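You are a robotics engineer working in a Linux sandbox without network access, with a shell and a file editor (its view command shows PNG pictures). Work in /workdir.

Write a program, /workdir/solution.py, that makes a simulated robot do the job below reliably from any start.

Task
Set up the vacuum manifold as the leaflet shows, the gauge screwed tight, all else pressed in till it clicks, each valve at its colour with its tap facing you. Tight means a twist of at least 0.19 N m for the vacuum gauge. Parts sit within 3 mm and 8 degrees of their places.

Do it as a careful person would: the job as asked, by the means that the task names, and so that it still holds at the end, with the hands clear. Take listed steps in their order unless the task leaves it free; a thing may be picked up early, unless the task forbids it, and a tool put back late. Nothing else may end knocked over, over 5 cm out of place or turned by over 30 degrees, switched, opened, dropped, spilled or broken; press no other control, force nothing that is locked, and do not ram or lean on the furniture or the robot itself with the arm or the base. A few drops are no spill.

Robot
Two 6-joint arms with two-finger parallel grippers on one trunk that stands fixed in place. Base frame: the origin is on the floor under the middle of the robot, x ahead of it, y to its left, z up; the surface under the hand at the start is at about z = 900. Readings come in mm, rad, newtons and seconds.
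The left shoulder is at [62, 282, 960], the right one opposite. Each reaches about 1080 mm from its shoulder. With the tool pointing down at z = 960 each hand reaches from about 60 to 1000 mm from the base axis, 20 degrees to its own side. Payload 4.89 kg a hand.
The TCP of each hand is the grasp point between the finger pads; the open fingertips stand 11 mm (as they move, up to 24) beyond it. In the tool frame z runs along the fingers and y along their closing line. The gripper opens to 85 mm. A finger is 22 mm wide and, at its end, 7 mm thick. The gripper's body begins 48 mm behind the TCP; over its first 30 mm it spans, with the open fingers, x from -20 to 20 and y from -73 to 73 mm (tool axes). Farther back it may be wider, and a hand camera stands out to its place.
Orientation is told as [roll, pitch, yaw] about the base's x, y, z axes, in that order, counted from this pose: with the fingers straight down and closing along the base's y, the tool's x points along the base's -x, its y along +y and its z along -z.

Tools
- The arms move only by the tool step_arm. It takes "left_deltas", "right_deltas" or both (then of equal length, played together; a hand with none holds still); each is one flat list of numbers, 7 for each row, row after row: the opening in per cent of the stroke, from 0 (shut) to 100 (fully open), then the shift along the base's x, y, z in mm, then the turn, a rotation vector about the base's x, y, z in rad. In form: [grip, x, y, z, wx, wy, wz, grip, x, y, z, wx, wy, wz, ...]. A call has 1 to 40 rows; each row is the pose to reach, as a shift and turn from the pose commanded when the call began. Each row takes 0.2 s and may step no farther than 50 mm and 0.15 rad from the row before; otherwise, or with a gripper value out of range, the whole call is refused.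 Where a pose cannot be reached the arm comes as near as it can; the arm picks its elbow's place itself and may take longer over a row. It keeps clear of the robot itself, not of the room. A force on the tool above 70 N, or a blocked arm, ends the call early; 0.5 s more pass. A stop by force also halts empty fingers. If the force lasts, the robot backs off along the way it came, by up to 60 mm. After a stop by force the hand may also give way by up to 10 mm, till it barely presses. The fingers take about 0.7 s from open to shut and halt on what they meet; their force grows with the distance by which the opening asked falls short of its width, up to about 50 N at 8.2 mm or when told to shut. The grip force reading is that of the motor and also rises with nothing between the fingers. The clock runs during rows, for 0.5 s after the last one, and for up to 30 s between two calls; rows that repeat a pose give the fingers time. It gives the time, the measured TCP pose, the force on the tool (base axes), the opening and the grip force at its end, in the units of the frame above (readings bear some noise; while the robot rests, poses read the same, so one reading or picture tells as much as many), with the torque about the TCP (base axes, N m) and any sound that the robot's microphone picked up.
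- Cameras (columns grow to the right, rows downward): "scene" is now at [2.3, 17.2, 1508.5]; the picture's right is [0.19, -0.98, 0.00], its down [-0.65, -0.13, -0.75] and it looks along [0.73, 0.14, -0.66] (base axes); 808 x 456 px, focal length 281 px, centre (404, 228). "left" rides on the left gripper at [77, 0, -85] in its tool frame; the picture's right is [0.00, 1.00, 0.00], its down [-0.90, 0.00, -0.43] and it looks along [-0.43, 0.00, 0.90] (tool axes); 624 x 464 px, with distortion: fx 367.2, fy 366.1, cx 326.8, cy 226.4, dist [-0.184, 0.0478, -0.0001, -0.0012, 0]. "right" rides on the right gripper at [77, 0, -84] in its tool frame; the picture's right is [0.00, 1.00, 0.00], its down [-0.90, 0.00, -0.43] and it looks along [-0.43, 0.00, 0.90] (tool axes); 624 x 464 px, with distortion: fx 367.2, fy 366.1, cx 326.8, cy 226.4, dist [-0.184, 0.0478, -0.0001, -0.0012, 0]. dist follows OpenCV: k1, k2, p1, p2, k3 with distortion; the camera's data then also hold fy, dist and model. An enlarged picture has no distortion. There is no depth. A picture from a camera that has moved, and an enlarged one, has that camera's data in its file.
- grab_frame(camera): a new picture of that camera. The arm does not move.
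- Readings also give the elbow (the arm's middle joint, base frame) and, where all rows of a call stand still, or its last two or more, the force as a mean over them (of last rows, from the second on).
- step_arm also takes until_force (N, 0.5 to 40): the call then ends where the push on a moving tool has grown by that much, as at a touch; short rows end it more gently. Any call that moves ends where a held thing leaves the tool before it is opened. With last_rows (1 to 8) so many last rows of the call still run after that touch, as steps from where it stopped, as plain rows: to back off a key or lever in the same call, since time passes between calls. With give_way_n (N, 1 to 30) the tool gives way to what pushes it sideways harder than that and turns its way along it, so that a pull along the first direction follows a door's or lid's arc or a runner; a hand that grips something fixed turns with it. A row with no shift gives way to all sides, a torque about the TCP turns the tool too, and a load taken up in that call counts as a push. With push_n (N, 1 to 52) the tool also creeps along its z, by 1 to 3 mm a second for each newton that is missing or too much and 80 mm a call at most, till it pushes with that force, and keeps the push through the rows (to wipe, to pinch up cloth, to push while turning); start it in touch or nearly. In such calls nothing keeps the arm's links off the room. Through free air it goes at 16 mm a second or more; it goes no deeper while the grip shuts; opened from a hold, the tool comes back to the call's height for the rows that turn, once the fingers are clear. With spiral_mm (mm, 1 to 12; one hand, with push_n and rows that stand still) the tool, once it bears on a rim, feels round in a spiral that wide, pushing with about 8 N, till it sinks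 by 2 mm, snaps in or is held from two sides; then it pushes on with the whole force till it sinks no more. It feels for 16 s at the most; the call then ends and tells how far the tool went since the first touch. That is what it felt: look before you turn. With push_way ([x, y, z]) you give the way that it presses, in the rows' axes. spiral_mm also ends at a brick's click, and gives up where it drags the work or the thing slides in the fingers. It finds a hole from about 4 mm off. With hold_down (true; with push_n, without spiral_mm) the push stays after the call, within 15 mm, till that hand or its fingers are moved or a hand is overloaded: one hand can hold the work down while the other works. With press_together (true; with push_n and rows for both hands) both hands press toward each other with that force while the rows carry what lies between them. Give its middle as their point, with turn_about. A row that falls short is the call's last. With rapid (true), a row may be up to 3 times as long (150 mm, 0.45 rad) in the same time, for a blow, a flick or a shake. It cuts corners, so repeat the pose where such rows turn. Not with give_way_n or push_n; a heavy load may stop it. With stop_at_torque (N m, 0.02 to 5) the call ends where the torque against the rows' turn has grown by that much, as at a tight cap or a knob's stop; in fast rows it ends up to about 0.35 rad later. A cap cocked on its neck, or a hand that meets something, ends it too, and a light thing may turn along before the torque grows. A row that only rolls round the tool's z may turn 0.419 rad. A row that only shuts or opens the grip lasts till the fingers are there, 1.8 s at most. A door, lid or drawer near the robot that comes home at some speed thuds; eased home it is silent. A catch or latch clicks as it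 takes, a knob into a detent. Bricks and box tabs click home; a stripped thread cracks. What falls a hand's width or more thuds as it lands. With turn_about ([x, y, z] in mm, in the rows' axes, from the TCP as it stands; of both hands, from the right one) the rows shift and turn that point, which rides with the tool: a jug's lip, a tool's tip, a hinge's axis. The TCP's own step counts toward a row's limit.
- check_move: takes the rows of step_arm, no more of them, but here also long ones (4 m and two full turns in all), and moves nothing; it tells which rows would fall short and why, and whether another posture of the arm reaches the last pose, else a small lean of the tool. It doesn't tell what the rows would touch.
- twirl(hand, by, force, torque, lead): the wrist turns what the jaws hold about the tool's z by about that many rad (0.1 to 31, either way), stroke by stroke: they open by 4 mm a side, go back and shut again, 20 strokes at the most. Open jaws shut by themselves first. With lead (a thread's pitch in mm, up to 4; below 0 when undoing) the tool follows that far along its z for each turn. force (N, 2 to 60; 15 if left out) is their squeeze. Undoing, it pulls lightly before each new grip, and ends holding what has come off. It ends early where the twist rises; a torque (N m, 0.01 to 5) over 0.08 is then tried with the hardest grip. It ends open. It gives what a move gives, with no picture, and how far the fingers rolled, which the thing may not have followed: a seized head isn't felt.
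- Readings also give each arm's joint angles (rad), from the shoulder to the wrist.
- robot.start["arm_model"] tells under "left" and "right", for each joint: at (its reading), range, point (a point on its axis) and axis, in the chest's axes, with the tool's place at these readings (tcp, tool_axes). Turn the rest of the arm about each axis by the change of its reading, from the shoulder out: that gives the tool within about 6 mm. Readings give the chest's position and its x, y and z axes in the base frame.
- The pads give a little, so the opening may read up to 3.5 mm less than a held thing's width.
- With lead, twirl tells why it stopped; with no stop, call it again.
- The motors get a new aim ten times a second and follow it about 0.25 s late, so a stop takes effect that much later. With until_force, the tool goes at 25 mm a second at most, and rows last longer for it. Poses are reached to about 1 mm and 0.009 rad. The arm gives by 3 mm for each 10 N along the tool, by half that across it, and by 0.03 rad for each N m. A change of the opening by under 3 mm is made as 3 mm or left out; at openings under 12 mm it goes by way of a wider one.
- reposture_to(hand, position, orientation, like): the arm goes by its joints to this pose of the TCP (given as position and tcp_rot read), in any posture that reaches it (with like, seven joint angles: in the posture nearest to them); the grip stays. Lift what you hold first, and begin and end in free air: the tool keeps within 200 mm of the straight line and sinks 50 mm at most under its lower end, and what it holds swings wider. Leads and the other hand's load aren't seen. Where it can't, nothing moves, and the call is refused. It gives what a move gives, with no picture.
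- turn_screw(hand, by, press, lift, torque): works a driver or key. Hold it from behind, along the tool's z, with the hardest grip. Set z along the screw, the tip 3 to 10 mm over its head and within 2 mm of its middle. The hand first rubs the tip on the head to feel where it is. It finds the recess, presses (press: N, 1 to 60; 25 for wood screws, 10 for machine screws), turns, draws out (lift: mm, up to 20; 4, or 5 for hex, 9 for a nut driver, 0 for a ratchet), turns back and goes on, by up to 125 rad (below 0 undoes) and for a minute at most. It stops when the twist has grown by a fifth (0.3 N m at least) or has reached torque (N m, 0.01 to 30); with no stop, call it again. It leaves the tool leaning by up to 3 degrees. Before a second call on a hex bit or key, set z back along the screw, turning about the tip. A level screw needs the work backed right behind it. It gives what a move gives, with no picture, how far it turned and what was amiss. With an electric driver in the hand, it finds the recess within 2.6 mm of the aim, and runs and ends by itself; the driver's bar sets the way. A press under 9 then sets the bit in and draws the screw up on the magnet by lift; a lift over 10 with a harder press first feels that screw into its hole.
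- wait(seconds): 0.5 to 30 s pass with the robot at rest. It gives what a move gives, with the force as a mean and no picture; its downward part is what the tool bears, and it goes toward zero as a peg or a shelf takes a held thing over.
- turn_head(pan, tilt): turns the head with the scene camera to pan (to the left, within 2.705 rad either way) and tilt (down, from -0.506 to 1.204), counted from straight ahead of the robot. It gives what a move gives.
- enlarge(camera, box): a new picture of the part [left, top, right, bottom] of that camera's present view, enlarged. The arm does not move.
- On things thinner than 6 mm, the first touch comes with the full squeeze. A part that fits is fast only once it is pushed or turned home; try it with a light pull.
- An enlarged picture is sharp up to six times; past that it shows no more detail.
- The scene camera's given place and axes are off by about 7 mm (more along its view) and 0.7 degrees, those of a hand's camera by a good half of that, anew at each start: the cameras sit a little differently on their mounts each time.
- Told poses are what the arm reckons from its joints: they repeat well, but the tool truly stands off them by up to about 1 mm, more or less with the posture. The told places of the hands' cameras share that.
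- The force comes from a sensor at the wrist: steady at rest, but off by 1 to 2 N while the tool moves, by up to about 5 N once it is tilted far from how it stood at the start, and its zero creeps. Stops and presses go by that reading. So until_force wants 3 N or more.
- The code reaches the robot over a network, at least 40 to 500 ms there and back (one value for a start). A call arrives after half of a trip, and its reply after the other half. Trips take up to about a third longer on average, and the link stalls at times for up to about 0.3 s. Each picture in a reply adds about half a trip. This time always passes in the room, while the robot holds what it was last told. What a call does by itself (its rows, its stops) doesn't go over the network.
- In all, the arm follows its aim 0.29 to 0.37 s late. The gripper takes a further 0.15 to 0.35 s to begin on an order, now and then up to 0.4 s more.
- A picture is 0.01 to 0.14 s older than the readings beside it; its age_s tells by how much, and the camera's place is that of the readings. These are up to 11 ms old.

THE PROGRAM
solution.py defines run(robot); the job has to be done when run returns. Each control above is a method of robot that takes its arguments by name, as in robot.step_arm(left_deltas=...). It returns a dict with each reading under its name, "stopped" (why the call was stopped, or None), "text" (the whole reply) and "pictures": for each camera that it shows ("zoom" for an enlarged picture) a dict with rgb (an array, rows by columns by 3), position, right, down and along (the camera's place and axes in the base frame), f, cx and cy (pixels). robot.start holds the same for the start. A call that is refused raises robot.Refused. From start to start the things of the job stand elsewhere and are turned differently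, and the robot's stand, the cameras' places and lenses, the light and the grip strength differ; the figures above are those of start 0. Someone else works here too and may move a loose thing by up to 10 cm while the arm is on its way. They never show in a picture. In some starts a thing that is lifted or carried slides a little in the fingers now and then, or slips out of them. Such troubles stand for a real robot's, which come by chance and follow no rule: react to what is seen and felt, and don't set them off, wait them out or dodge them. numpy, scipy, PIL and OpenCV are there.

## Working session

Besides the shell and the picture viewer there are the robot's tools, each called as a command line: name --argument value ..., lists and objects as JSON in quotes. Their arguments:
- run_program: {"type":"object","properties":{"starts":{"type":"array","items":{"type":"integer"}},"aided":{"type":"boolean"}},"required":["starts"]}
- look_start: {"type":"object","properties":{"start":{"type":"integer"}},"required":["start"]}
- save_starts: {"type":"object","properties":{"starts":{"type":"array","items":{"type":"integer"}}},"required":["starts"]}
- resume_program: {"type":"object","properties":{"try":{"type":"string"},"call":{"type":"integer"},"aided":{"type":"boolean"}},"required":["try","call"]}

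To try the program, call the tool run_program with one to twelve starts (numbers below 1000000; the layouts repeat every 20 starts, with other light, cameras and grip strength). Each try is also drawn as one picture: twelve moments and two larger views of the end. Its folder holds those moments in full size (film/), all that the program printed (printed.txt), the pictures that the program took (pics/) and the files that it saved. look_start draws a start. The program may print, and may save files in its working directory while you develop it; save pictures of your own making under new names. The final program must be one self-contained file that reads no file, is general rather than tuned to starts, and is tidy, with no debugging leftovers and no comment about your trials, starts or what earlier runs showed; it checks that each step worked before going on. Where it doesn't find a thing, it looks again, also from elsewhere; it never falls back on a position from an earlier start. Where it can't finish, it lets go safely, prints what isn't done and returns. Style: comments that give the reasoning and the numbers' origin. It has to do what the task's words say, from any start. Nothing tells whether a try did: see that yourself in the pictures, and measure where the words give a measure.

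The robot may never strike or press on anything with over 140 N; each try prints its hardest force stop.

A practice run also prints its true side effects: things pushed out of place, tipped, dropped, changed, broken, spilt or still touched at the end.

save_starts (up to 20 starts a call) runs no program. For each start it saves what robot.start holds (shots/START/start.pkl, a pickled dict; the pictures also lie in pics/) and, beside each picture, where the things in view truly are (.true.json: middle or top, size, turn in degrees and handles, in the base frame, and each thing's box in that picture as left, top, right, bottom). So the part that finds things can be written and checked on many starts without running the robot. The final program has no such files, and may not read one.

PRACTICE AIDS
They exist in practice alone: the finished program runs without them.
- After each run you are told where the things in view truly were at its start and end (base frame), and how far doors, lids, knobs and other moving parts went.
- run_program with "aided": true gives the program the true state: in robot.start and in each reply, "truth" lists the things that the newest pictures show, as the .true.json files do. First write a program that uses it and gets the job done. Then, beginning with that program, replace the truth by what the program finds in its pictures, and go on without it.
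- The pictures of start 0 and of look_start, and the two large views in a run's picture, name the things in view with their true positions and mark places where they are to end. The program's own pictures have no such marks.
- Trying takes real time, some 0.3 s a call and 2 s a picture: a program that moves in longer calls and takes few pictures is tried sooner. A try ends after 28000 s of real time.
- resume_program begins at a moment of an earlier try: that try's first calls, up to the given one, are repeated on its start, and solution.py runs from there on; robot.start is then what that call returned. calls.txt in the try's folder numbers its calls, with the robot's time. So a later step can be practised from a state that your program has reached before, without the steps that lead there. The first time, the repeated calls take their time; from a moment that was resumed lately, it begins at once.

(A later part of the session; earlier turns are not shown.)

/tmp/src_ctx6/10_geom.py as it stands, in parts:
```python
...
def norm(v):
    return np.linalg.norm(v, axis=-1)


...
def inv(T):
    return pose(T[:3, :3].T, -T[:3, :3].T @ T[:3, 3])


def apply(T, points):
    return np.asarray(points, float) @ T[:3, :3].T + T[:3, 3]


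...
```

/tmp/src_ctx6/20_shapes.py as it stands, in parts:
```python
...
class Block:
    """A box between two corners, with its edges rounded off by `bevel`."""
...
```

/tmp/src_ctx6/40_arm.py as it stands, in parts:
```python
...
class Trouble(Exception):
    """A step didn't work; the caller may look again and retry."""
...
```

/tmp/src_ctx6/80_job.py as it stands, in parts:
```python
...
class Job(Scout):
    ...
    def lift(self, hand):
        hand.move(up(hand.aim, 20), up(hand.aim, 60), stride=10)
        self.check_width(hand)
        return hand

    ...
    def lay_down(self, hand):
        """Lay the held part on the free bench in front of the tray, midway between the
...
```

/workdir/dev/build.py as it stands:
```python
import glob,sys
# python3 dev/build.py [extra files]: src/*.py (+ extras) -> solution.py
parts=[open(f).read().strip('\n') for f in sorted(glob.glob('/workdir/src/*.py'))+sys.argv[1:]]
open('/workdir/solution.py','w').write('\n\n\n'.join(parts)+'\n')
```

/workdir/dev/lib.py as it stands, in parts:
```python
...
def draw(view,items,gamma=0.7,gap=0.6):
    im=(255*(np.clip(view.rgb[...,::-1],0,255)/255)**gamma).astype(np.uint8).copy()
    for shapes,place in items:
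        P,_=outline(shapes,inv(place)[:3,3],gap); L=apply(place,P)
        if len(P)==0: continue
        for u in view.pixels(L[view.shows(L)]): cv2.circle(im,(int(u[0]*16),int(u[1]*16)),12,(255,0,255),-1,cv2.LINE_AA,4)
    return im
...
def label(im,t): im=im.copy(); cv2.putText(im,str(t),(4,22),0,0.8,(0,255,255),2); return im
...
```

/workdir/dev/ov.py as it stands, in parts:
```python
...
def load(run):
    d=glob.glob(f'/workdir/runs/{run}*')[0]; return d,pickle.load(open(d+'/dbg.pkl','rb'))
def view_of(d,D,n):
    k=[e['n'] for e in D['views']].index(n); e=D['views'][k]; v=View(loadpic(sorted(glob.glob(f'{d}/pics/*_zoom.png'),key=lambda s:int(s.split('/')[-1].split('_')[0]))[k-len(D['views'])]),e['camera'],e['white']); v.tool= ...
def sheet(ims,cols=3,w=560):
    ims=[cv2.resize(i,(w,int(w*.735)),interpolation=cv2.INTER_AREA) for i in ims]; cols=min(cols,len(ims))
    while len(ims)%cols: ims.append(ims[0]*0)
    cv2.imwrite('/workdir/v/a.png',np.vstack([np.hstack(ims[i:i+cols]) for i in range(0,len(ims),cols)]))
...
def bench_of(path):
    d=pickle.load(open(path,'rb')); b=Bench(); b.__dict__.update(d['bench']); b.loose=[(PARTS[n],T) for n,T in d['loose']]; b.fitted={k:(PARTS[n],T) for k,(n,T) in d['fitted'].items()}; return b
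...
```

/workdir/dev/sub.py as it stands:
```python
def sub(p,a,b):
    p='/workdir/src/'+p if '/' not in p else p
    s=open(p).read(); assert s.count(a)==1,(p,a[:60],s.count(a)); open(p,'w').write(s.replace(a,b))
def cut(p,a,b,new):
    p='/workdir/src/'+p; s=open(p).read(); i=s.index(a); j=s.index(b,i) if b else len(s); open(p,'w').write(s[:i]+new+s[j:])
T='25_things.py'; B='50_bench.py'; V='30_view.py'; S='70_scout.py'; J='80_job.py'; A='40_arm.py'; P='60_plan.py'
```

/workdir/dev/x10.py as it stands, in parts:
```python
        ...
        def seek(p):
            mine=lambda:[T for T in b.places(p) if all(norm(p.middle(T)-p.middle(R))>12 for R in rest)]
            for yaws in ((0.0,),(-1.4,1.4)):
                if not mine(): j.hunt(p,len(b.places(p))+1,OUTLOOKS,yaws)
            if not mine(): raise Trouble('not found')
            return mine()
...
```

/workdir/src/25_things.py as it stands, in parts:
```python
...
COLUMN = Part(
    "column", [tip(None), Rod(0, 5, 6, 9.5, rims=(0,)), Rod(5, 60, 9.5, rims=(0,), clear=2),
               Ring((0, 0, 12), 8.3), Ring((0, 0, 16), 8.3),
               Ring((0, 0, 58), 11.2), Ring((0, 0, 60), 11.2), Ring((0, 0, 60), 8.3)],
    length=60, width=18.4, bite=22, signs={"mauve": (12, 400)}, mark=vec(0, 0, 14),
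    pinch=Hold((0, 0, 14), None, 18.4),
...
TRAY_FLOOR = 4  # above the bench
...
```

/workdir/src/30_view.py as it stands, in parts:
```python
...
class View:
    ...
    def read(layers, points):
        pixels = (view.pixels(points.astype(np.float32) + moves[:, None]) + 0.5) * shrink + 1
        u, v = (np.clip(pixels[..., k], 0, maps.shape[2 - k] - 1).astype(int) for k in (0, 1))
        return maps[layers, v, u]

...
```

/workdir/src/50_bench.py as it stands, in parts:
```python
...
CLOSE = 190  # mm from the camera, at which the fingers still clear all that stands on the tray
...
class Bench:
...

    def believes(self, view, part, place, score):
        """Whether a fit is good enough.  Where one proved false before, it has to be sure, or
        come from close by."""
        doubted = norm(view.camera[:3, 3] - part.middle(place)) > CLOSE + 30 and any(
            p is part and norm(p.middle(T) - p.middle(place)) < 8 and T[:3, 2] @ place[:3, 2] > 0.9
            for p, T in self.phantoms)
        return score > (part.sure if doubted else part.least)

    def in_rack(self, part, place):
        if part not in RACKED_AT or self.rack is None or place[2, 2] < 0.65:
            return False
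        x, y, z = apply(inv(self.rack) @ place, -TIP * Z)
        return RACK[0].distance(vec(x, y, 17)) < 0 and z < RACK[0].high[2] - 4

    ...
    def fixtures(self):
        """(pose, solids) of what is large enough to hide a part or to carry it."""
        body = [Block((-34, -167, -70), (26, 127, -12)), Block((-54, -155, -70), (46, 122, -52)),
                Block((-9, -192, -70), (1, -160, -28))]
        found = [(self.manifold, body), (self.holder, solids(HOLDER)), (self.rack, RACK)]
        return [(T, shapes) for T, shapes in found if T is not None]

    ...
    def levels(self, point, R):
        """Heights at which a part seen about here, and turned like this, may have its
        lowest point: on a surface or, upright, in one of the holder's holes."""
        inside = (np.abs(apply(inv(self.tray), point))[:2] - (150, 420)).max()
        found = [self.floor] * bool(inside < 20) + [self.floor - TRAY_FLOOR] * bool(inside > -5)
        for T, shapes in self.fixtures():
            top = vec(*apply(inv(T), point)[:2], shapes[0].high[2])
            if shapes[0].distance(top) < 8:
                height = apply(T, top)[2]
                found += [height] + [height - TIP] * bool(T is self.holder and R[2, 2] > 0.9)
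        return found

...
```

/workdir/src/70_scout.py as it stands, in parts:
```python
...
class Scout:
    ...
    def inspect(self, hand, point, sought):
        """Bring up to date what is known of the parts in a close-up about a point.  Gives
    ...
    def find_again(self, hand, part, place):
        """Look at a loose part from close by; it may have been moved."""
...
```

```bash
cd /workdir && cat src/80_job.py; cat dev/wrap.py
```

```text
# ---------------------------------------------------------------------------
# The job.
# ---------------------------------------------------------------------------
HOVER = 55  # how far back the hand stops for a last look
ATTEMPTS = 6
TIGHT = 0.25  # N m: a third more than the job asks for, which covers the sensor's error
TOP_LEANS = np.radians((0, -10, 10, -20, 20, -30, 30, -38, 38, -45, 45))


def pinches(part, place):
    """Grasps of a lying part by its lower end alone, with the camera on the side of its
    top: they leave the top free for the other hand."""
    return [g for g in grasps(place, [part.pinch]) if g.tool[:3, 0] @ place[:3, 2] > 0.99]


def from_above(part, line, lean=0.0):
    """The tool's pose, in a part's frame, for a grasp round its top that closes along a line."""
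    z = rot(lean * line) @ -Z
    point = (part.length - part.bite / 2) * Z
    return pose(axes_from(z, np.cross(line, z)), point - z * (fingertips(part.width) - part.bite / 2))


class Job(Scout):
    def take(self, hand, part, place, ways, leeway=3.0):
        """Grasp a loose part by the best of the grasps that `ways` gives for its pose.
        A width within `leeway` of the planned one shows that it hasn't turned."""
        bench = self.bench
        for look in range(4):
            grasp = best_grasp(hand, bench, part, place, ways(place))
            if not grasp:
                raise Trouble(f"the {hand.side} hand can't get at the {part.name}")
            hover, hand.opening = back(grasp.tool, HOVER), grasp.opening
            change = inv(hand.aim) @ hover
            if look and norm(change[:3, 3]) < 20 and norm(rotvec(change[:3, :3])) < 0.3:
                break
            self.go(hand, hover)
            place = self.find_again(hand, part, place)
        else:
            raise Trouble(f"the {part.name} looks different each time")
        hand.move(back(grasp.tool, HOVER - 10), stride=10)
        hand.approach(back(grasp.tool, 14))
        if hand.feel(grasp.tool):
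            if norm(hand.aim[:3, 3] - grasp.tool[:3, 3]) > 2.5:
                hand.back_off(back(grasp.tool, HOVER))
                raise Trouble(f"the fingers met something beside the {part.name}")
            hand.move(back(hand.aim, 1))
        hand.grip(0)
        if hand.width < EMPTY or abs(hand.width - grasp.width) > leeway:
            self.let_go(hand, grasp.opening - hand.width)
            raise Trouble(f"the fingers didn't shut on the {part.name} as they should")
        bench.forget(part, place)
        hand.part, hand.grasp = part, inv(hand.tool) @ place

    def take_top(self, part, place, seat):
        """Grasp a standing part round its top; gives the hand, or None if neither can.
        At the far ports a wrist has to lean back toward its shoulder, so the part is taken
        with the least lean that will do at its seat, if possible with 6 mm of reach to spare
        for the grasp's errors.  The gauge, to be twirled, allows no lean."""
        hands = (self.right, self.left) if part in RACKED_AT else (self.left, self.right)
        for hand, spare, lean in itertools.product(hands, (6, 0), [0.0] if part is GAUGE else TOP_LEANS):
            tools = [from_above(part, line, lean) for line in FLATS]
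            if part in VALVES.values():
                tools = [T for T in tools if self.facing(hand, part, inv(T), seat, spare) is not None]
            elif self.facing(hand, part, inv(tools[0]), seat, spare) is None:
                continue

            def ways(T):
                return [Grasp(0, T @ tool, part.width) for tool in tools]

            if best_grasp(hand, self.bench, part, place, ways(place)):
                self.take(hand, part, place, ways)
                return hand
        return None

    def lift(self, hand):
        hand.move(up(hand.aim, 20), up(hand.aim, 60), stride=10)
        self.check_width(hand)
        return hand

    def let_go(self, hand, by=9):
        hand.grip(hand.width + by)
        hand.part = None
        self.draw_back(hand)

    def draw_back(self, hand):
        """Along the fingers till they are clear of the deepest hold, and then on as far as
        a stretched arm can."""
        hand.move(back(hand.aim, COLUMN.bite + 5), within_reach(hand, back(hand.aim, HOVER)), stride=15)

    def lay_down(self, hand):
        """Lay the held part on the free bench in front of the tray, midway between the
        arms, and turned so that the right wrist can pinch it.  One that is upside down
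        is set down askew, so that it falls on its side."""
        bench, part = self.bench, hand.part
        table = bench.floor - TRAY_FLOOR
        points = np.r_[finger_points(hand.width, hand.width + 9), apply(hand.grasp, part.hull)]
        tilts = (0.7, -0.7) if (hand.aim @ hand.grasp)[2, 2] < -0.7 else (0.0,)
        for y, yaw, tilt in itertools.product((0, 80, -80), (0, 0.8, -0.8, 1.6, -1.6, 2.4, -2.4), tilts):
            tool = turn(yaw * Z) @ hand.aim @ turn(tilt * Y)
            spot = vec(apply(bench.tray, (-225, 0, 0))[0], y, 0)
            tool = shift((spot - part.middle(tool @ hand.grasp)) * (1, 1, 0)) @ tool
            tool = up(tool, table - apply(tool, points)[:, 2].min())
            place = tool @ hand.grasp
            toward_top = heading(-place[:3, 2])
            if (hand.chain.reaches(tool) and clearance(bench.obstacles(ground=False), apply(tool, points)).min() > 20
                    and all(self.right.chain.reaches(upright(place[:3, 3], toward_top + d)) for d in (-0.3, 0, 0.3))):
                self.go(hand, up(tool, 25))
                hand.feel(up(tool, -1))
                self.let_go(hand)
                bench.note(part, place)
                self.face(hand, part.middle(place), CLOSE, heading(-hand.aim[:3, 0]))
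                return self.find_again(hand, part, place)
        raise Trouble(f"there is no free place for the {part.name}")

    def hand_over(self):
        """The right hand holds a part by its lower end; the left takes it round its top.
        Both lean by 45 degrees, so that the wrists and cameras stay apart."""
        giver, taker, part = self.right, self.left, self.right.part
        meeting = vec(apply(self.bench.tray, (-130, 0, 0))[0], 0, self.bench.floor + 170)
        self.go(giver, pose(axes_from(vec(0, 1, -1), vec(0, 1, 1)), meeting))
        self.check_load(giver)
        place = giver.tool @ giver.grasp
        line = unit(place[:3, :3].T @ giver.tool[:3, 1] * (1, 1, 0))
        if part in VALVES.values():
            line = max(FLATS, key=lambda flat: flat @ line)
        tool = place @ from_above(part, line)
        taker.opening = part.width + 12
        travel(taker, back(tool, 110), self.bench)
        taker.move(back(tool, 25), stride=20)
        if taker.feel(tool):
            taker.back_off(back(tool, HOVER))
            raise Trouble(f"the left hand met the {part.name} too early")
        taker.grip(0)
        if abs(taker.width - part.width) > 2.5:
            self.let_go(taker, part.width + 12 - taker.width)
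            raise Trouble(f"the left hand missed the {part.name}")
        taker.part, taker.grasp = part, inv(taker.tool) @ giver.tool @ giver.grasp
        self.let_go(giver, 22)

    def fetch(self, part, seat):
        """Get a part into a hand, held round its top, and give that hand.  A lying part is
        pinched and handed over; if it is hemmed in, it is first moved to the free bench."""
        bench = self.bench
        places = self.seek(part)
        for moves in range(3):
            for place in places:
                hand = place[2, 2] > 0.5 and self.take_top(part, place, seat)
                if hand:
                    return self.lift(hand)
            for place in places:
                pinch = best_grasp(self.right, bench, part, place, pinches(part, place))
                if pinch and (pinch.cost < 1.1 or moves):
                    self.take(self.right, part, place, lambda T: pinches(part, T))
                    self.lift(self.right)
                    self.hand_over()
                    return self.left
            for hand, place in itertools.product((self.left, self.right), places):
                if best_grasp(hand, bench, part, place, grasps(place, part.holds)):
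                    self.take(hand, part, place, lambda T: grasps(T, part.holds), leeway=np.inf)
                    places = [self.lay_down(self.lift(hand))]
                    break
            else:
                break
        raise Trouble(f"neither hand can get at the {part.name}")

    def facing(self, hand, part, grasp, seat, spare=0):
        """The seat (manifold frame), turned as the part is to sit on it, or None if the
        hand can't get there.  A valve's tap faces the robot; the other parts are round,
        and go in whichever way leaves the fingers room."""
        bench, options = self.bench, []
        obstacles, points = bench.obstacles(), finger_points(part.width, part.width + 9)
        for yaw in [0.0] if part in VALVES.values() else YAWS:
            tool = bench.manifold @ seat @ turn(yaw * Z) @ inv(grasp)
            room = clearance(obstacles, apply(tool, points)).min()
            farther = shift(spare * hand.chain.outward(tool[:3, 3])) @ tool
            if room > 1.5 and all(map(hand.chain.reaches, (tool, farther, up(farther, TIP + 10)))):
                options.append((min(room, 6) - angle(tool[:3, 0], hand.aim[:3, 0]), seat @ turn(yaw * Z)))
        return best_of(options)[1]

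    def line_up(self, hand, seat):
        """Hold the part over its seat, and look at both.  Gives the tool's pose with the
        part home."""
        bench = self.bench
        self.check_width(hand)
        seat = self.facing(hand, hand.part, hand.grasp, seat)
        if seat is None:
            raise Trouble(f"the {hand.side} hand can't bring the {hand.part.name} to its place")
        self.go(hand, up(bench.manifold @ seat @ inv(hand.grasp), TIP + 10))
        self.check_load(hand)
        self.check_manifold(hand, apply(bench.manifold, seat[:3, 3]))
        return bench.manifold @ seat @ inv(hand.grasp)

    def enter(self, hand, home, went_in):
        """Feel the tip into its hole.  The chamfer takes it from about 1.5 mm off; else
        it is tried round about, first along the line of sight, where the doubt is most."""
        sight = heading((home @ hand.grasp)[:3, 3] - (home @ hand.mount)[:3, 3])
        rings = [(0, 0)] + [(1.5, a) for a in (180, 0, 90, 270)] + [(2.8, a) for a in range(0, 360, 60)]
        self.link.clicked = False
        for radius, degrees in rings:
            goal = shift(rot((sight + math.radians(degrees)) * Z) @ (radius * X)) @ home
            hand.move(up(goal, TIP + 3), stride=4)
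            hand.feel(up(goal, -3), 6.0, 1.5)
            if went_in(hand, goal):
                return
            hand.move(up(goal, TIP + 3), stride=4)
            self.check_width(hand)
        raise Trouble(f"the {hand.part.name} didn't go into its hole")

    def press_home(self, hand, home):
        """Press till it clicks, and tell whether the tip is in its hole.  The arm gives way
        like a spring, about 1.8 N for each mm, so each step adds some 6 N; a push fit takes
        45 N at most.  Under half of that a tight tip sinks by over 2 mm, one on the rim by
        under 1 mm.  The click may come a little short of home, so a light push is made firm
        after it.  A tool that gets past home is sliding along the part."""
        start, rest = hand.aim, hand.read("wrist_force")[2]
        for depth in np.arange(3.5, 45, 3.5):
            push, height = hand.read("wrist_force")[2] - rest, hand.tool[2, 3]
            on_rim = height > max(start[2, 3] - 1.5, home[2, 3] + TIP / 2)
            if push > (18 if self.link.clicked else 22 if on_rim else 50) or height < home[2, 3] - 3:
                break
            if hand.play([up(start, 1.75 - depth), up(start, -depth)])["stopped"]:
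                break
        hand.move(up(hand.aim, hand.tool[2, 3] - hand.aim[2, 3]), stride=5)
        return self.link.clicked or not on_rim

    def snap_in(self, hand, home):
        """Without a click the part has jammed, or has slid in the fingers.  A light pull
        tells whether it can be taken out, or has to be left standing for a fresh grasp."""
        part = hand.part
        self.enter(hand, home, self.press_home)
        if self.link.clicked:
            return self.let_go(hand)
        pressed = hand.aim
        if hand.feel(up(home, TIP + 3), stride=0.5):
            hand.move(pressed)
            self.let_go(hand)
        raise Trouble(f"the {part.name} sank without a click")

    def screw_tight(self, hand):
        """The thread has a pitch of 1 mm and runs freely for about three turns."""
        # If the gauge has slid in the fingers, they first move back onto its axis.
        middle = apply(hand.tool @ hand.grasp, (0, 0, GAUGE.length - GAUGE.bite / 2))
        centred = shift(middle - (GAUGE.length - GAUGE.bite / 2) * Z) @ from_above(
            GAUGE, unit(hand.tool[:3, 1] * (1, 1, 0)))
        if norm((centred - hand.tool)[:2, 3]) > 1.5 or angle(hand.tool[:3, 2], -Z) > 0.035:
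            hand.grip(hand.width + 9)
            hand.move(centred, stride=3)
        for _ in range(6):
            reply = self.link.call("twirl", hand=hand.side, by=2 * math.pi, force=20, torque=TIGHT, lead=1.0)
            hand.aim, hand.opening, hand.part = hand.tool, hand.width, None
            if "twist" in (reply["stopped"] or "") and self.nip_up(hand) > TIGHT:
                return self.draw_back(hand)
        raise Trouble("the gauge didn't come tight")

    def nip_up(self, hand):
        """Turn the gauge through the last 0.12 rad, in which its seal drags with 0.33 N m,
        up to its stop.  There each step adds some 0.15 N m.  Gives the most twist read."""
        start, opening, rest, twist = hand.aim, hand.opening, hand.read("torque")[2], 0.0
        hand.grip(0)
        for roll in np.arange(0.006, 0.18, 0.006):
            reply = hand.play([start @ turn(roll * Z)] * 2)
            twist = max(twist, hand.read("torque")[2] - rest)
            if twist > 0.44 or reply["stopped"]:
                break
        hand.grip(opening)
        return twist

    def fit_part(self, part, seat):
        """Bring a part to its seat and fasten it there.  Gives the hand that did it."""
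        hand = next((hand for hand in (self.left, self.right) if hand.part is part), None)
        hand = hand or self.fetch(part, seat)
        home = self.line_up(hand, seat)
        if part is GAUGE:
            # Its thread meets the boss's 4 mm above home; the rim is at 9 mm.
            self.enter(hand, home, lambda hand, goal: hand.aim[2, 3] - goal[2, 3] < 6.5)
            self.screw_tight(hand)
        else:
            self.snap_in(hand, home)
        return hand

    def finish(self, part, seat, place):
        """Fasten a part that stands on its seat already.  It isn't lifted, as it may hold
        fast and take the manifold along; for the same reason it needn't click again."""
        self.bench.note(part, place)
        hand = self.take_top(part, place, seat)
        if not hand:
            raise Trouble(f"neither hand can get at the {part.name} on its seat")
        if part is GAUGE:
            self.screw_tight(hand)
            return hand
        place = hand.aim @ hand.grasp
        error = inv(place) @ self.bench.manifold @ seat
        if part in VALVES.values():
            hand.move(place @ turn(heading(error[:3, 0]) * Z) @ inv(hand.grasp))
        self.link.clicked = False
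        self.press_home(hand, hand.aim)
        self.let_go(hand)
        return hand

    def get_ready(self, attempt):
        for hand in (self.left, self.right):
            hand.aim = hand.tool
        self.find_tray()
        self.set_up(self.right)
        self.find_rack()
        self.set_up(self.left)
        self.find_leaflet()
        self.find_holder()

    def feel_hands(self):
        """After a mishap: where the hands are, and whether they still hold anything."""
        for hand in (self.left, self.right):
            hand.aim = hand.tool
            if hand.part:
                hand.grip(0)
                if hand.width < EMPTY:
                    hand.part = None

    def recover(self, part, seat, keep):
        """Look at everything afresh, as things may have been moved or dropped, and lay down
        what the hands hold; with `keep`, a part that is held round its top stays in the hand.
        Gives the part's pose if it stands on its seat."""
        bench = self.bench
        self.feel_hands()
        lowest = min(self.left.aim, self.right.aim, key=lambda T: T[2, 3])  # the one that was at work
        self.find_manifold(self.right if self.left.part else self.left)
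        if not (self.left.part or self.right.part):
            hand = self.right if part in RACKED_AT else self.left
            standing = next(self.watch_seat(hand, part, seat, SIDES), None)
            if standing is not None:
                return standing
        self.find_rack()
        self.find_holder()
        self.hunt(part, self.unplaced(part), [apply(inv(bench.tray), lowest[:3, 3]) * (1, 1, 0), *OUTLOOKS])
        for hand in (self.left, self.right):
            if hand.part and not (keep and hand.grasp[2, 2] < -0.6):
                self.lay_down(hand)
        return None

    def do_step(self, name, part, seat, attempt):
        standing = self.recover(part, seat, keep=attempt % 2) if attempt else None
        hand = self.fit_part(part, seat) if standing is None else self.finish(part, seat, standing)
        self.bench.fitted[name] = part, seat
        if self.sits_wrong(hand, part, seat):
            if standing is None:
                del self.bench.fitted[name]
                raise Trouble("it doesn't sit as it should")
            print(f"Not done: {name} still sits wrong, and more force would only do harm.")

    def clear_hands(self):
        """Lay down whatever is still held, and take both hands away."""
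        self.feel_hands()
        for hand in (self.left, self.right):
            if hand.part:
                with contextlib.suppress(Trouble):
                    self.lay_down(hand)
        for hand in (self.left, self.right):
            with contextlib.suppress(Trouble):
                self.park(hand)


def steps():
    """(name, part, seat) in the leaflet's order.  The columns go on from the far port,
    so that the leaning hand is always over valves that are still bare."""
    ports = list(enumerate(zip(PORT_COLOURS, PORTS), 1))
    yield "the gauge", GAUGE, shift(BOSS)
    yield from ((f"the stopper in port {n}", STOPPER, shift(p)) for n, (c, p) in ports if c == "black")
    yield from ((f"the valve in port {n}", VALVES[c], shift(p) @ turn(math.pi * Z))
                for n, (c, p) in ports if c != "black")
    yield from ((f"the column on valve {n}", COLUMN, up(shift(p), VALVES[c].length))
                for n, (c, p) in ports if c != "black")


def persist(name, action, *arguments):
    """Repeat an action, which is told the attempt's number, till it goes through."""
    for attempt in range(ATTEMPTS):
        try:
            return action(*arguments, attempt)
        except Trouble as trouble:
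            print(f"With {name}: {trouble}.")
    raise Trouble(f"{name} went wrong {ATTEMPTS} times")


def run(robot):
    job = Job(robot)
    try:
        persist("the first look round", job.get_ready)
        for name, part, seat in steps():
            persist(name, job.do_step, name, part, seat)
    except Trouble as trouble:
        missing = [name for name, _, _ in steps() if name not in job.bench.fitted]
        print(f"Stopped, as {trouble}.  Not done: {', '.join(missing)}.")
    job.clear_hands()
# ---- development wrapper (not part of the solution) ----
import pickle,time,traceback,sys
np.set_printoptions(precision=2,suppress=True,linewidth=200)
LOG=dict(views=[],fits=[]); N=[0]; DEPTH=[0]; JOB=[None]
def say(*a): print(f"{N[0]:3d} {JOB[0].link.readings['time_s']:6.1f}"+' '*DEPTH[0],*a,flush=True)
_call=Link.call
def call(self,name,**k):
    r=_call(self,name,**k); N[0]+=1
    if r.get('stopped') or 'heard' in r['text']:
        h='left' if 'left_deltas' in k or k.get('hand')=='left' else 'right'
        say('  .',name,h,(r.get('stopped') or '').replace('the force on the tool changed by as much as was asked','touch')[:75].replace('; the commanded pose is',''),[l for l in r['text'].split('\n') if 'heard' in l],r[h+'_position'],r[h+'_wrist_force'])
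    return r
Link.call=call
_look=Hand.look
def look(self,at=None,span=None):
    v=_look(self,at,span); v.n=N[0]; LOG['views'].append(dict(n=v.n,side=self.side,tool=v.tool,camera=v.camera,white=v.white,width=self.width,truth=self.link.readings.get('truth'))); return v
Hand.look=look
def nameof(shapes):
    for k,p in [(p.name,p.shapes) for p in [*VALVES.values(),STOPPER,COLUMN,GAUGE]]+[('manifold',MANIFOLD),('tray',TRAY),('holder',HOLDER),('rack',RACK),('leaflet',LEAFLET)]:
        if p is shapes or p[0] is shapes[0] and len(p)<len(shapes): return k
_refine=refine
def refine(view,shapes,guess,*a,**k):
    s,T=_refine(view,shapes,guess,*a,**k)
    who=sys._getframe(1).f_code.co_name
    LOG['fits'].append(dict(n=getattr(view,'n',0),name=nameof(shapes),score=s,T=T,guess=guess,who=who,camera=view.camera,screens=[(P,[dict(t=type(x).__name__,**x.__dict__) if isinstance(x,Block) else None for x in sh]) for P,sh in view.screens]))
    if who not in ('settle','find_racked') and not (who=='<genexpr>' and nameof(shapes) in ('tray','rack','holder','leaflet','manifold',None)):
        say('  fit',who,nameof(shapes),f'{s:.2f}',T[:3,3],'d',T[:3,3]-guess[:3,3],np.degrees(rotvec(T[:3,:3]@guess[:3,:3].T)).round(1))
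    return s,T
def traced(cls,name,show=None):
    f=getattr(cls,name)
    def g(self,*a,**k):
        say(name,*[getattr(x,'side',getattr(x,'name',x if isinstance(x,(str,int)) else '')) for x in a]); DEPTH[0]+=1
        try: r=f(self,*a,**k)
        except Trouble as e:
            if not getattr(e,'said',0): say('!!',e); e.said=1
            raise
        finally: DEPTH[0]-=1
        if show: show(self,r,*a)
        return r
    setattr(cls,name,g)
def desc(p,T): return f"{p.name[:3]}{np.round(p.middle(T)).astype(int)}t{math.degrees(angle(T[:3,2],Z)):.0f}"
for n_ in 'set_up find_rack find_holder seek take take_top finish sits_wrong lay_down hand_over fetch line_up find_manifold enter press_home screw_tight take_racked recover fit_part'.split():
    if hasattr(Job,n_): traced(Job,n_)
traced(Job,'find_leaflet',lambda s,r:say('  leaflet',None if s.bench.leaflet is None else (s.bench.leaflet[:3,3],round(math.degrees(heading(s.bench.leaflet[:3,0])),1))))
_spot=Bench.spot
def spot(self,view,part,pixel):
    s,T=_spot(self,view,part,pixel); s>0.3 and say('  spot',f'{s:.2f}',desc(part,T)); return s,T
Bench.spot=spot
_cal=Hand.calibrate
def cal(self,views,m):
    r=_cal(self,views,m); d=inv(MOUNT)@self.mount; say('  cal',f'{r[0]:.2f}',d[:3,3],np.degrees(rotvec(d[:3,:3])),r[1][:3,3]); return r
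Hand.calibrate=cal
_bg=best_grasp
def best_grasp(hand,bench,part,place,c):
    t=time.process_time(); g=_bg(hand,bench,part,place,c)
    say('  grasp',hand.side,None if not g else f"c{g.cost:.2f} w{g.width} lean{math.degrees(angle(g.tool[:3,2],-Z)):.0f} yaw{math.degrees(heading(-g.tool[:3,0])):.0f} {g.tool[:3,3]}",f'{time.process_time()-t:.1f}s'); return g
_gr=Hand.grip
def gr(self,o):
    _gr(self,o); o==0 and say('  shut',self.side,self.width,self.read('gripper_force'),self.read('wrist_force'))
Hand.grip=gr
_cl=Scout.check_load
def cl(self,hand):
    _cl(self,hand); say('  load',f'w{hand.width}',hand.grasp[:3,3],'axis',hand.grasp[:3,2],'tap',hand.grasp[:3,0])
Scout.check_load=cl
_fp=Job.do_step
def fp(self,name,part,seat,attempt):
    dump(self,f's{N[0]}.pkl'); say('STEP',name,attempt,[desc(*e) for e in self.bench.loose]); _fp(self,name,part,seat,attempt)
Job.do_step=fp
_en=Job.enter
def en(self,hand,home,*a):
    say('  home',home[:3,3]); r=_en(self,hand,home,*a); say('  entered',hand.tool[:3,3]-home[:3,3],hand.read('wrist_force')); self._home=home; return r
Job.enter=en
_ph=Job.press_home
def ph(self,hand,home):
    P=[]; pl=hand.play
    def play(*a,**k):
        r=pl(*a,**k); P.append(f"{hand.tool[2,3]-home[2,3]:.1f}:{hand.read('wrist_force')[2]:.0f}"+'*'*('heard' in r['text'])+'!'*bool(r['stopped'])); return r
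    hand.play=play
    try: return _ph(self,hand,home)
    finally: del hand.play; say('  press',hand.part and hand.part.name,*P)
Job.press_home=ph
traced(Job,'nip_up',lambda s,r,h:say('  twist',round(r,2),h.tool[:3,3]))
PARTS={p.name:p for p in [*VALVES.values(),STOPPER,COLUMN,GAUGE]}
def dump(job,name='state.pkl'):
    b=job.bench
    pickle.dump(dict(start={k:(v if k!='pictures' else {c:dict(p,rgb=np.ones(p['rgb'].shape,np.uint8)*200 if 0 else p['rgb'][::1] if c!='scene' else None) for c,p in v.items()}) for k,v in job.link.start.items() if k!='truth'},n=N[0],bench={k:getattr(b,k) for k in 'tray manifold holder rack leaflet'.split()},loose=[(p.name,T) for p,T in b.loose],fitted={k:(p.name,T) for k,(p,T) in b.fitted.items()},
        hands={h.side:dict(mount=h.mount,white=h.white,aim=h.aim,opening=h.opening,part=h.part and h.part.name,grasp=h.grasp) for h in (job.left,job.right)}),open(name,'wb'))
def restore(robot,path):
    d=pickle.load(open(path,'rb')); now=robot.start
    class R_:
        start=d['start']
        def __getattr__(s,k): return getattr(robot,k)
    job=Job(R_()); job.link.readings.update(now); JOB[0]=job; N[0]=d['n']; job.bench.__dict__.update(d['bench'])
    job.bench.loose=[(PARTS[n],T) for n,T in d['loose']]; job.bench.fitted={k:(PARTS[n],T) for k,(n,T) in d['fitted'].items()}
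    for h in (job.left,job.right): h.__dict__.update(d['hands'][h.side]); h.part=PARTS.get(h.part)
    return job
_init=Scout.__init__
def init(self,robot): _init(self,robot); JOB[0]=self
Scout.__init__=init
_run=run
def main(robot): _run(robot)
def run(robot):
    out=sys.stdout; sys.stdout=open('log.txt','w')
    try: main(robot)
    except Exception: traceback.print_exc(file=sys.stdout)
    pickle.dump(LOG,open('dbg.pkl','wb')); sys.stdout.close(); sys.stdout=out
    L=open('log.txt').read().split('\n'); print('\n'.join([l[:120] for l in L if '!!' in l or 'Error' in l or 'Not done' in l][-7:])); print('cpu',round(time.process_time()))
```

```bash
cd /workdir && cp -r src /tmp/src_ctx7 && cat > /tmp/e1.py <<'EOF'
exec(open('/workdir/dev/sub.py').read())
cut(B,'    def believes(self','    def in_rack','''    def off_tray(self, point):
        """How far a point lies outside the tray's edge; below 0 inside."""
        return (np.abs(apply(inv(self.tray), point))[:2] - (150, 420)).max()

    def believes(self, view, part, place, score):
        """Whether a fit is good enough.  Where one proved false before, it has to be sure, or
        come from close by.  A clear column shows a fifth fainter on the white bench than on
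        the tray, but there it has no labels or rims to be taken for."""
        middle = part.middle(place)
        doubted = norm(view.camera[:3, 3] - middle) > CLOSE + 30 and any(
            p is part and norm(p.middle(T) - middle) < 8 and T[:3, 2] @ place[:3, 2] > 0.9
            for p, T in self.phantoms)
        faint = part is COLUMN and self.off_tray(middle) > 30
        return score > (part.sure if doubted else part.least) * (0.8 if faint else 1)

''')
sub(B,'''        inside = (np.abs(apply(inv(self.tray), point))[:2] - (150, 420)).max()
        found = [self.floor] * bool(inside < 20) + [self.floor - TRAY_FLOOR] * bool(inside > -5)
''','''        outside = self.off_tray(point)
        found = [self.floor] * bool(outside < 20) + [self.floor - TRAY_FLOOR] * bool(outside > -5)
''')
sub(J,'''        arms, and turned so that the right wrist can pinch it.  One that is upside down
        is set down askew, so that it falls on its side."""''','''        arms, and turned so that the right wrist can pinch it.  One that is upside down
        is set down askew, so that it falls on its side; the gauge tips over from 1.1 rad."""''')
sub(J,'''        tilts = (0.7, -0.7) if (hand.aim @ hand.grasp)[2, 2] < -0.7 else (0.0,)
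        for y, yaw, tilt in itertools.product((0, 80, -80), (0, 0.8, -0.8, 1.6, -1.6, 2.4, -2.4), tilts):
''','''        tilts = (1.3, -1.3, 1.0, -1.0, 0.7, -0.7) if (hand.aim @ hand.grasp)[2, 2] < -0.7 else (0.0,)
        for tilt, y, yaw in itertools.product(tilts, (0, 80, -80), (0, 0.8, -0.8, 1.6, -1.6, 2.4, -2.4)):
''')
sub(J,'''                return self.find_again(hand, part, place)
        raise Trouble(f"there is no free place''','''                self.inspect(hand, part.middle(place), part)  # it may have rolled
                return
        raise Trouble(f"there is no free place''')
sub(J,'''                    places = [self.lay_down(self.lift(hand))]
''','''                    self.lay_down(self.lift(hand))
                    places = self.seek(part)[::-1]  # the one just laid down first
''')
EOF
python3 /tmp/e1.py; cat dev/x10.py; cat dev/x9.py; grep -n "met something\|touch" runs/029_start13/log.txt | head -20
```

```text
# drop loop: my own fingers let go of the gauge / a column between rack and seat; then fetch it again
def main(robot):
    j=Job(robot); b=j.bench; rng=np.random.default_rng(int(robot.start['pictures']['left']['rgb'].sum())%1000)
    persist('look',j.get_ready)
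    for part,seat,times in ((COLUMN,up(shift(PORTS[3]),32),3),(GAUGE,shift(BOSS),3)):
        hand=j.fetch(part,seat); origin=hand.aim@hand.grasp; rest=[T for T in b.places(part) if b.in_rack(part,T)]
        def seek(p):
            mine=lambda:[T for T in b.places(p) if all(norm(p.middle(T)-p.middle(R))>12 for R in rest)]
            for yaws in ((0.0,),(-1.4,1.4)):
                if not mine(): j.hunt(p,len(b.places(p))+1,OUTLOOKS,yaws)
            if not mine(): raise Trouble('not found')
            return mine()
        j.seek=seek
        for k in range(times):
            t=0 if k==0 else rng.uniform(0,1); goal=b.manifold@seat
            p=origin[:3,3]*(1-t)+t*(goal[:3,3]+30*Z)+rng.normal(0,3 if k==0 else 6,3)*(1,1,0); p[2]=max(p[2],origin[2,3]-8 if k==0 else b.floor+110)
            here=hand.aim@hand.grasp
            j.go(hand,shift(p-here[:3,3])@hand.aim); hand.grip(hand.width+14); j.link.call('wait',seconds=1.5)
            v=hand.look(); t0=j.link.readings['time_s']; n0=N[0]
            tr=[(x['centre'],x['tilt']) for x in j.link.readings.get('truth') or [] if part.name in x['name'] and 'holder' not in x['name'] and all(norm(part.middle(R)-x['centre'])>12 for R in rest)]
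            for attempt in (1,2,3):
                try:
                    dump(j,f's{N[0]}.pkl'); j.recover(part,seat,attempt%2); hand=next((h for h in (j.left,j.right) if h.part),None) or j.fetch(part,seat); j.line_up(hand,seat); break
                except Trouble as e: say('retry',e)
            else: attempt=0
            say('!! DROP',part.name,k,tr,'ok' if attempt else 'FAILED',attempt,round(j.link.readings['time_s']-t0),'s')
            if not attempt: break
        del j.seek; j.clear_hands()
# fault injection in a whole job: my own fingers open while lifting or carrying
ARM=[None]; _c2=Link.call
def c2(self,name,**k):
    if ARM[0] and name=='step_arm':
        part,where,frac=ARM[0]
        for h in (JOB[0].left,JOB[0].right):
            r=k.get(h.side+'_deltas')
            if r and h.part is part and (r[-4]>50 and norm(vec(*r[-6:-4]))<1 if where=='lift' else norm(vec(*r[-6:-4]))>90):
                n=len(r)//7; i0=max(int(n*frac)-2,0) if where=='carry' else 3
                for i in range(i0,n): r[7*i]=min(100,100*(h.width+14)/STROKE)
                del r[7*(i0+4):]
                ARM[0]=None; _c2(self,name,**k); rep=_c2(self,'wait',seconds=1.0); rep['stopped']='INJECTED'; say('INJECT',part.name,where,h.tool[:3,3]); return rep
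    return _c2(self,name,**k)
Link.call=c2
def main(robot):
    j=Job(robot); rng=np.random.default_rng(int(robot.start['pictures']['left']['rgb'].sum())%1000)
    persist('look',j.get_ready)
    for name,part,seat in steps():
        if name in DROPS: ARM[0]=part,rng.choice(['lift','carry','carry']),rng.uniform(.2,.95)
        try: persist(name,j.do_step,name,part,seat)
        except Trouble as t:
            print('Not done',name)
            if part is COLUMN: break
            j.clear_hands()
    j.clear_hands()
DROPS=('the gauge','the column on valve 4')
133:191  440.6     . step_arm right stopped in row 3 (right hand): touch; the commanded pose now lies on the ro [] [834.2, -50.4, 975.6] [0.3, -0.2, 1.7]
134:193  444.1   !! the right hand met something on its way
135:193  444.1 retry the right hand met something on its way
167:219  503.0     . step_arm right stopped in row 3 (right hand): touch; the commanded pose now lies on the ro [] [833.8, -50.7, 975.5] [-0.1, -0.3, 1.4]
168:221  506.5   !! the right hand met something on its way
169:221  506.5 retry the right hand met something on its way
```

```bash
cd /workdir && sed -n 120,136p runs/029_start13/log.txt | cut -c1-200; sed -n 160,185p runs/029_start13/log.txt | cut -c1-200; cat dev/ov.py; python3 - <<'EOF'
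import json,glob
f=sorted(glob.glob('/workdir/shots/13/**/*.true.json',recursive=True))
print(f)
for x in json.load(open(f[0])) if isinstance(json.load(open(f[0])),list) else [json.load(open(f[0]))]:
    s=json.dumps(x)
    if 'manifold' in s: print(s[:600])
EOF
```

```text
157  350.4    spot 0.43 red[979 397 912]t92
163  366.6    spot 0.35 col[720  90 914]t90
163  366.6    spot 0.34 col[720 128 914]t89
164  366.6    spot 0.41 sto[736 435 911]t90
165  366.6    spot 0.40 sto[736 435 911]t90
169  366.6    spot 0.34 col[720 128 914]t89
169  366.6    spot 0.37 col[719 126 916]t83
186  412.8    spot 0.66 col[839 -56 913]t90
186  412.8 fetch column 
186  412.8    grasp right c0.52 w18.4 lean0 yaw136 [833.69 -50.89 932.24] 0.0s
186  412.8  take right column  
186  412.8     grasp right c0.52 w18.4 lean0 yaw136 [833.69 -50.89 932.24] 0.0s
189  436.3     grasp right c0.33 w18.4 lean0 yaw136 [833.64 -50.47 932.41] 0.0s
191  440.6     . step_arm right stopped in row 3 (right hand): touch; the commanded pose now lies on the ro [] [834.2, -50.4, 975.6] [0.3, -0.2, 1.7]
193  444.1   !! the right hand met something on its way
193  444.1 retry the right hand met something on its way
193  444.1 recover column  0
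208  479.2     fit locate holder 0.87 [857.29 408.84 903.79] d [ 0.49 -0.08 -0.79] [-0.   0.3  0.1]
209  479.2     spot 0.64 sto[738 434 911]t91
213  479.2 fetch column 
213  479.2    grasp right c0.61 w18.4 lean0 yaw136 [833.64 -50.47 932.41] 0.0s
213  479.2  take right column  
213  479.2     grasp right c0.61 w18.4 lean0 yaw136 [833.64 -50.47 932.41] 0.0s
217  498.4     grasp right c0.55 w18.4 lean0 yaw136 [833.52 -50.34 932.51] 0.0s
219  503.0     . step_arm right stopped in row 3 (right hand): touch; the commanded pose now lies on the ro [] [833.8, -50.7, 975.5] [-0.1, -0.3, 1.4]
221  506.5   !! the right hand met something on its way
221  506.5 retry the right hand met something on its way
221  506.5 recover column  1
221  506.5  find_manifold left
225  515.9     fit locate None 0.63 [810.76 142.99 963.65] d [ 0.03 -0.04  0.71] [-0.   0.   0.1]
228  526.7    fit check_manifold None 0.79 [811.23 144.12 963.8 ] d [0.47 1.13 0.15] [ 0.   0.1 -0.3]
229  526.7    fit <genexpr> column 0.03 [810.95 124.45 996.67] d [-0.05  0.25  0.81] [-0.9 -0.4 -0.4]
229  526.7    fit <genexpr> column 0.06 [ 811.03  124.12 1003.24] d [ 0.03 -0.08  0.39] [0.2 0.1 0.1]
229  526.7  find_rack
232  531.2     fit locate rack 0.81 [ 857.76 -191.26  902.7 ] d [ 0.38 -0.1  -1.27] [-0.   0.2 -0. ]
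232  531.2     fit fit_standing column 0.69 [ 893.01 -191.61  916.13] d [-0.71 -0.3   0.3 ] [-0.2 -0.2  0. ]
232  531.2     fit fit_standing column 0.69 [ 893.08 -141.19  916.05] d [0.26 0.12 0.34] [ 0.1 -0.3  0. ]
232  531.2     fit fit_standing column 0.60 [ 823.05 -191.44  915.78] d [ 0.33 -0.31  0.21] [-0.1 -0.3  0. ]
232  531.2     fit fit_standing column 0.14 [ 806.9  -145.58  915.45] d [-0.92  0.54 -0.  ] [-0.1  0.  -0. ]
232  531.2     fit fit_standing column 0.19 [ 855.86 -261.1   915.87] d [ 0.28  0.12 -0.02] [-0.  0. -0.]
232  531.2     fit fit_standing column 0.17 [ 864.17 -239.03  915.78] d [ 0.54 -0.81 -0.05] [ 0.3 -0.1  0. ]
232  531.2     fit fit_standing column 0.13 [ 875.27 -220.47  915.81] d [-0.41  0.8  -0.02] [-0.1 -0.  -0. ]
232  531.2     fit fit_standing column 0.13 [ 826.96 -235.64  915.71] d [ 0.33 -0.52  0.02] [ 0.1 -0.   0. ]
# python3 dev/ov.py RUN n1 n2 ... [raw]: pictures of a run with the fits drawn in -> v/a.png
exec(open('/workdir/dev/lib.py').read())
SH={p.name:p.shapes for p in [*VALVES.values(),STOPPER,COLUMN,GAUGE]}; SH.update(manifold=MANIFOLD,tray=TRAY,holder=HOLDER,rack=RACK,leaflet=LEAFLET)
def load(run):
    d=glob.glob(f'/workdir/runs/{run}*')[0]; return d,pickle.load(open(d+'/dbg.pkl','rb'))
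def view_of(d,D,n):
    k=[e['n'] for e in D['views']].index(n); e=D['views'][k]; v=View(loadpic(sorted(glob.glob(f'{d}/pics/*_zoom.png'),key=lambda s:int(s.split('/')[-1].split('_')[0]))[k-len(D['views'])]),e['camera'],e['white']); v.tool=e['tool']; v.screens=[(e['tool'],fingers(e['width']))]; v.e=e; return v
def sheet(ims,cols=3,w=560):
    ims=[cv2.resize(i,(w,int(w*.735)),interpolation=cv2.INTER_AREA) for i in ims]; cols=min(cols,len(ims))
    while len(ims)%cols: ims.append(ims[0]*0)
    cv2.imwrite('/workdir/v/a.png',np.vstack([np.hstack(ims[i:i+cols]) for i in range(0,len(ims),cols)]))
if __name__=='__main__' and len(sys.argv)>1:
    ims=[]; raw='raw' in sys.argv
    for a in sys.argv[1:]:
        if a=='raw': continue
        if not a.isdigit() or len(a)==3 and a[0]=='0': d,D=load(a); continue
        n=int(a); v=view_of(d,D,n); best={}
        for f in D['fits']:
            if f['n']==n and f['name'] and f['score']>best.get(f['name'],{'score':0})['score']: best[f['name']]=f
        ims.append(label(draw(v,[] if raw else [(SH[k],inv(f['camera'])@f['T']) for k,f in best.items()],gap=1.0 if v.f>600 else 3),f"{n} "+' '.join(f"{k[:3]}{f['score']:.2f}" for k,f in best.items())))
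    sheet(ims,3 if len(ims)!=4 else 2,560 if len(ims)>4 else 640)
PARTS={p.name:p for p in [*VALVES.values(),STOPPER,COLUMN,GAUGE]}
def bench_of(path):
    d=pickle.load(open(path,'rb')); b=Bench(); b.__dict__.update(d['bench']); b.loose=[(PARTS[n],T) for n,T in d['loose']]; b.fitted={k:(PARTS[n],T) for k,(n,T) in d['fitted'].items()}; return b
def desc(p,T): return f"{p.name[:3]}{np.round(p.middle(T)).astype(int)}t{math.degrees(angle(T[:3,2],Z)):.0f}h{math.degrees(heading(T[:3,2])):.0f}"
['/workdir/shots/13/pics/000_left.true.json', '/workdir/shots/13/pics/000_right.true.json', '/workdir/shots/13/pics/000_scene.true.json']
```

```bash
cd /workdir && python3 dev/build.py && cat > /tmp/o1.py <<'EOF'
__name__='x'
exec(open('/workdir/dev/ov.py').read())
d,D=load('029_start13')
ims=[]
ns=[e['n'] for e in D['views']]
print([n for n in ns if 170<n<232])
import os
b=bench_of(sorted(glob.glob(d+'/s1*.pkl'))[0])
for n in [n for n in ns if 180<n<229][:9]:
    v=view_of(d,D,n)
    M=[f['T'] for f in D['fits'] if f['who']=='check_manifold'][0]
    body=[Block(s.low,s.high) for s in b.fixtures()[0][1]]
    v.screens=[]
    ims.append(label(draw(v,[(body,inv(v.camera)@M)],gap=2),str(n)))
sheet(ims,3,560)
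EOF
python3 /tmp/o1.py; grep -h -A12 '"vacuum manifold"\|manifold' shots/13/pics/000_scene.true.json | head -30 | tr -d ' \n' | cut -c1-500
```

```text
[171, 173, 176, 177, 178, 179, 180, 181, 182, 183, 184, 185, 186, 189, 196, 197, 200, 201, 203, 204, 207, 208, 209, 210, 211, 212, 213, 217, 224, 225, 228, 229, 231]
```

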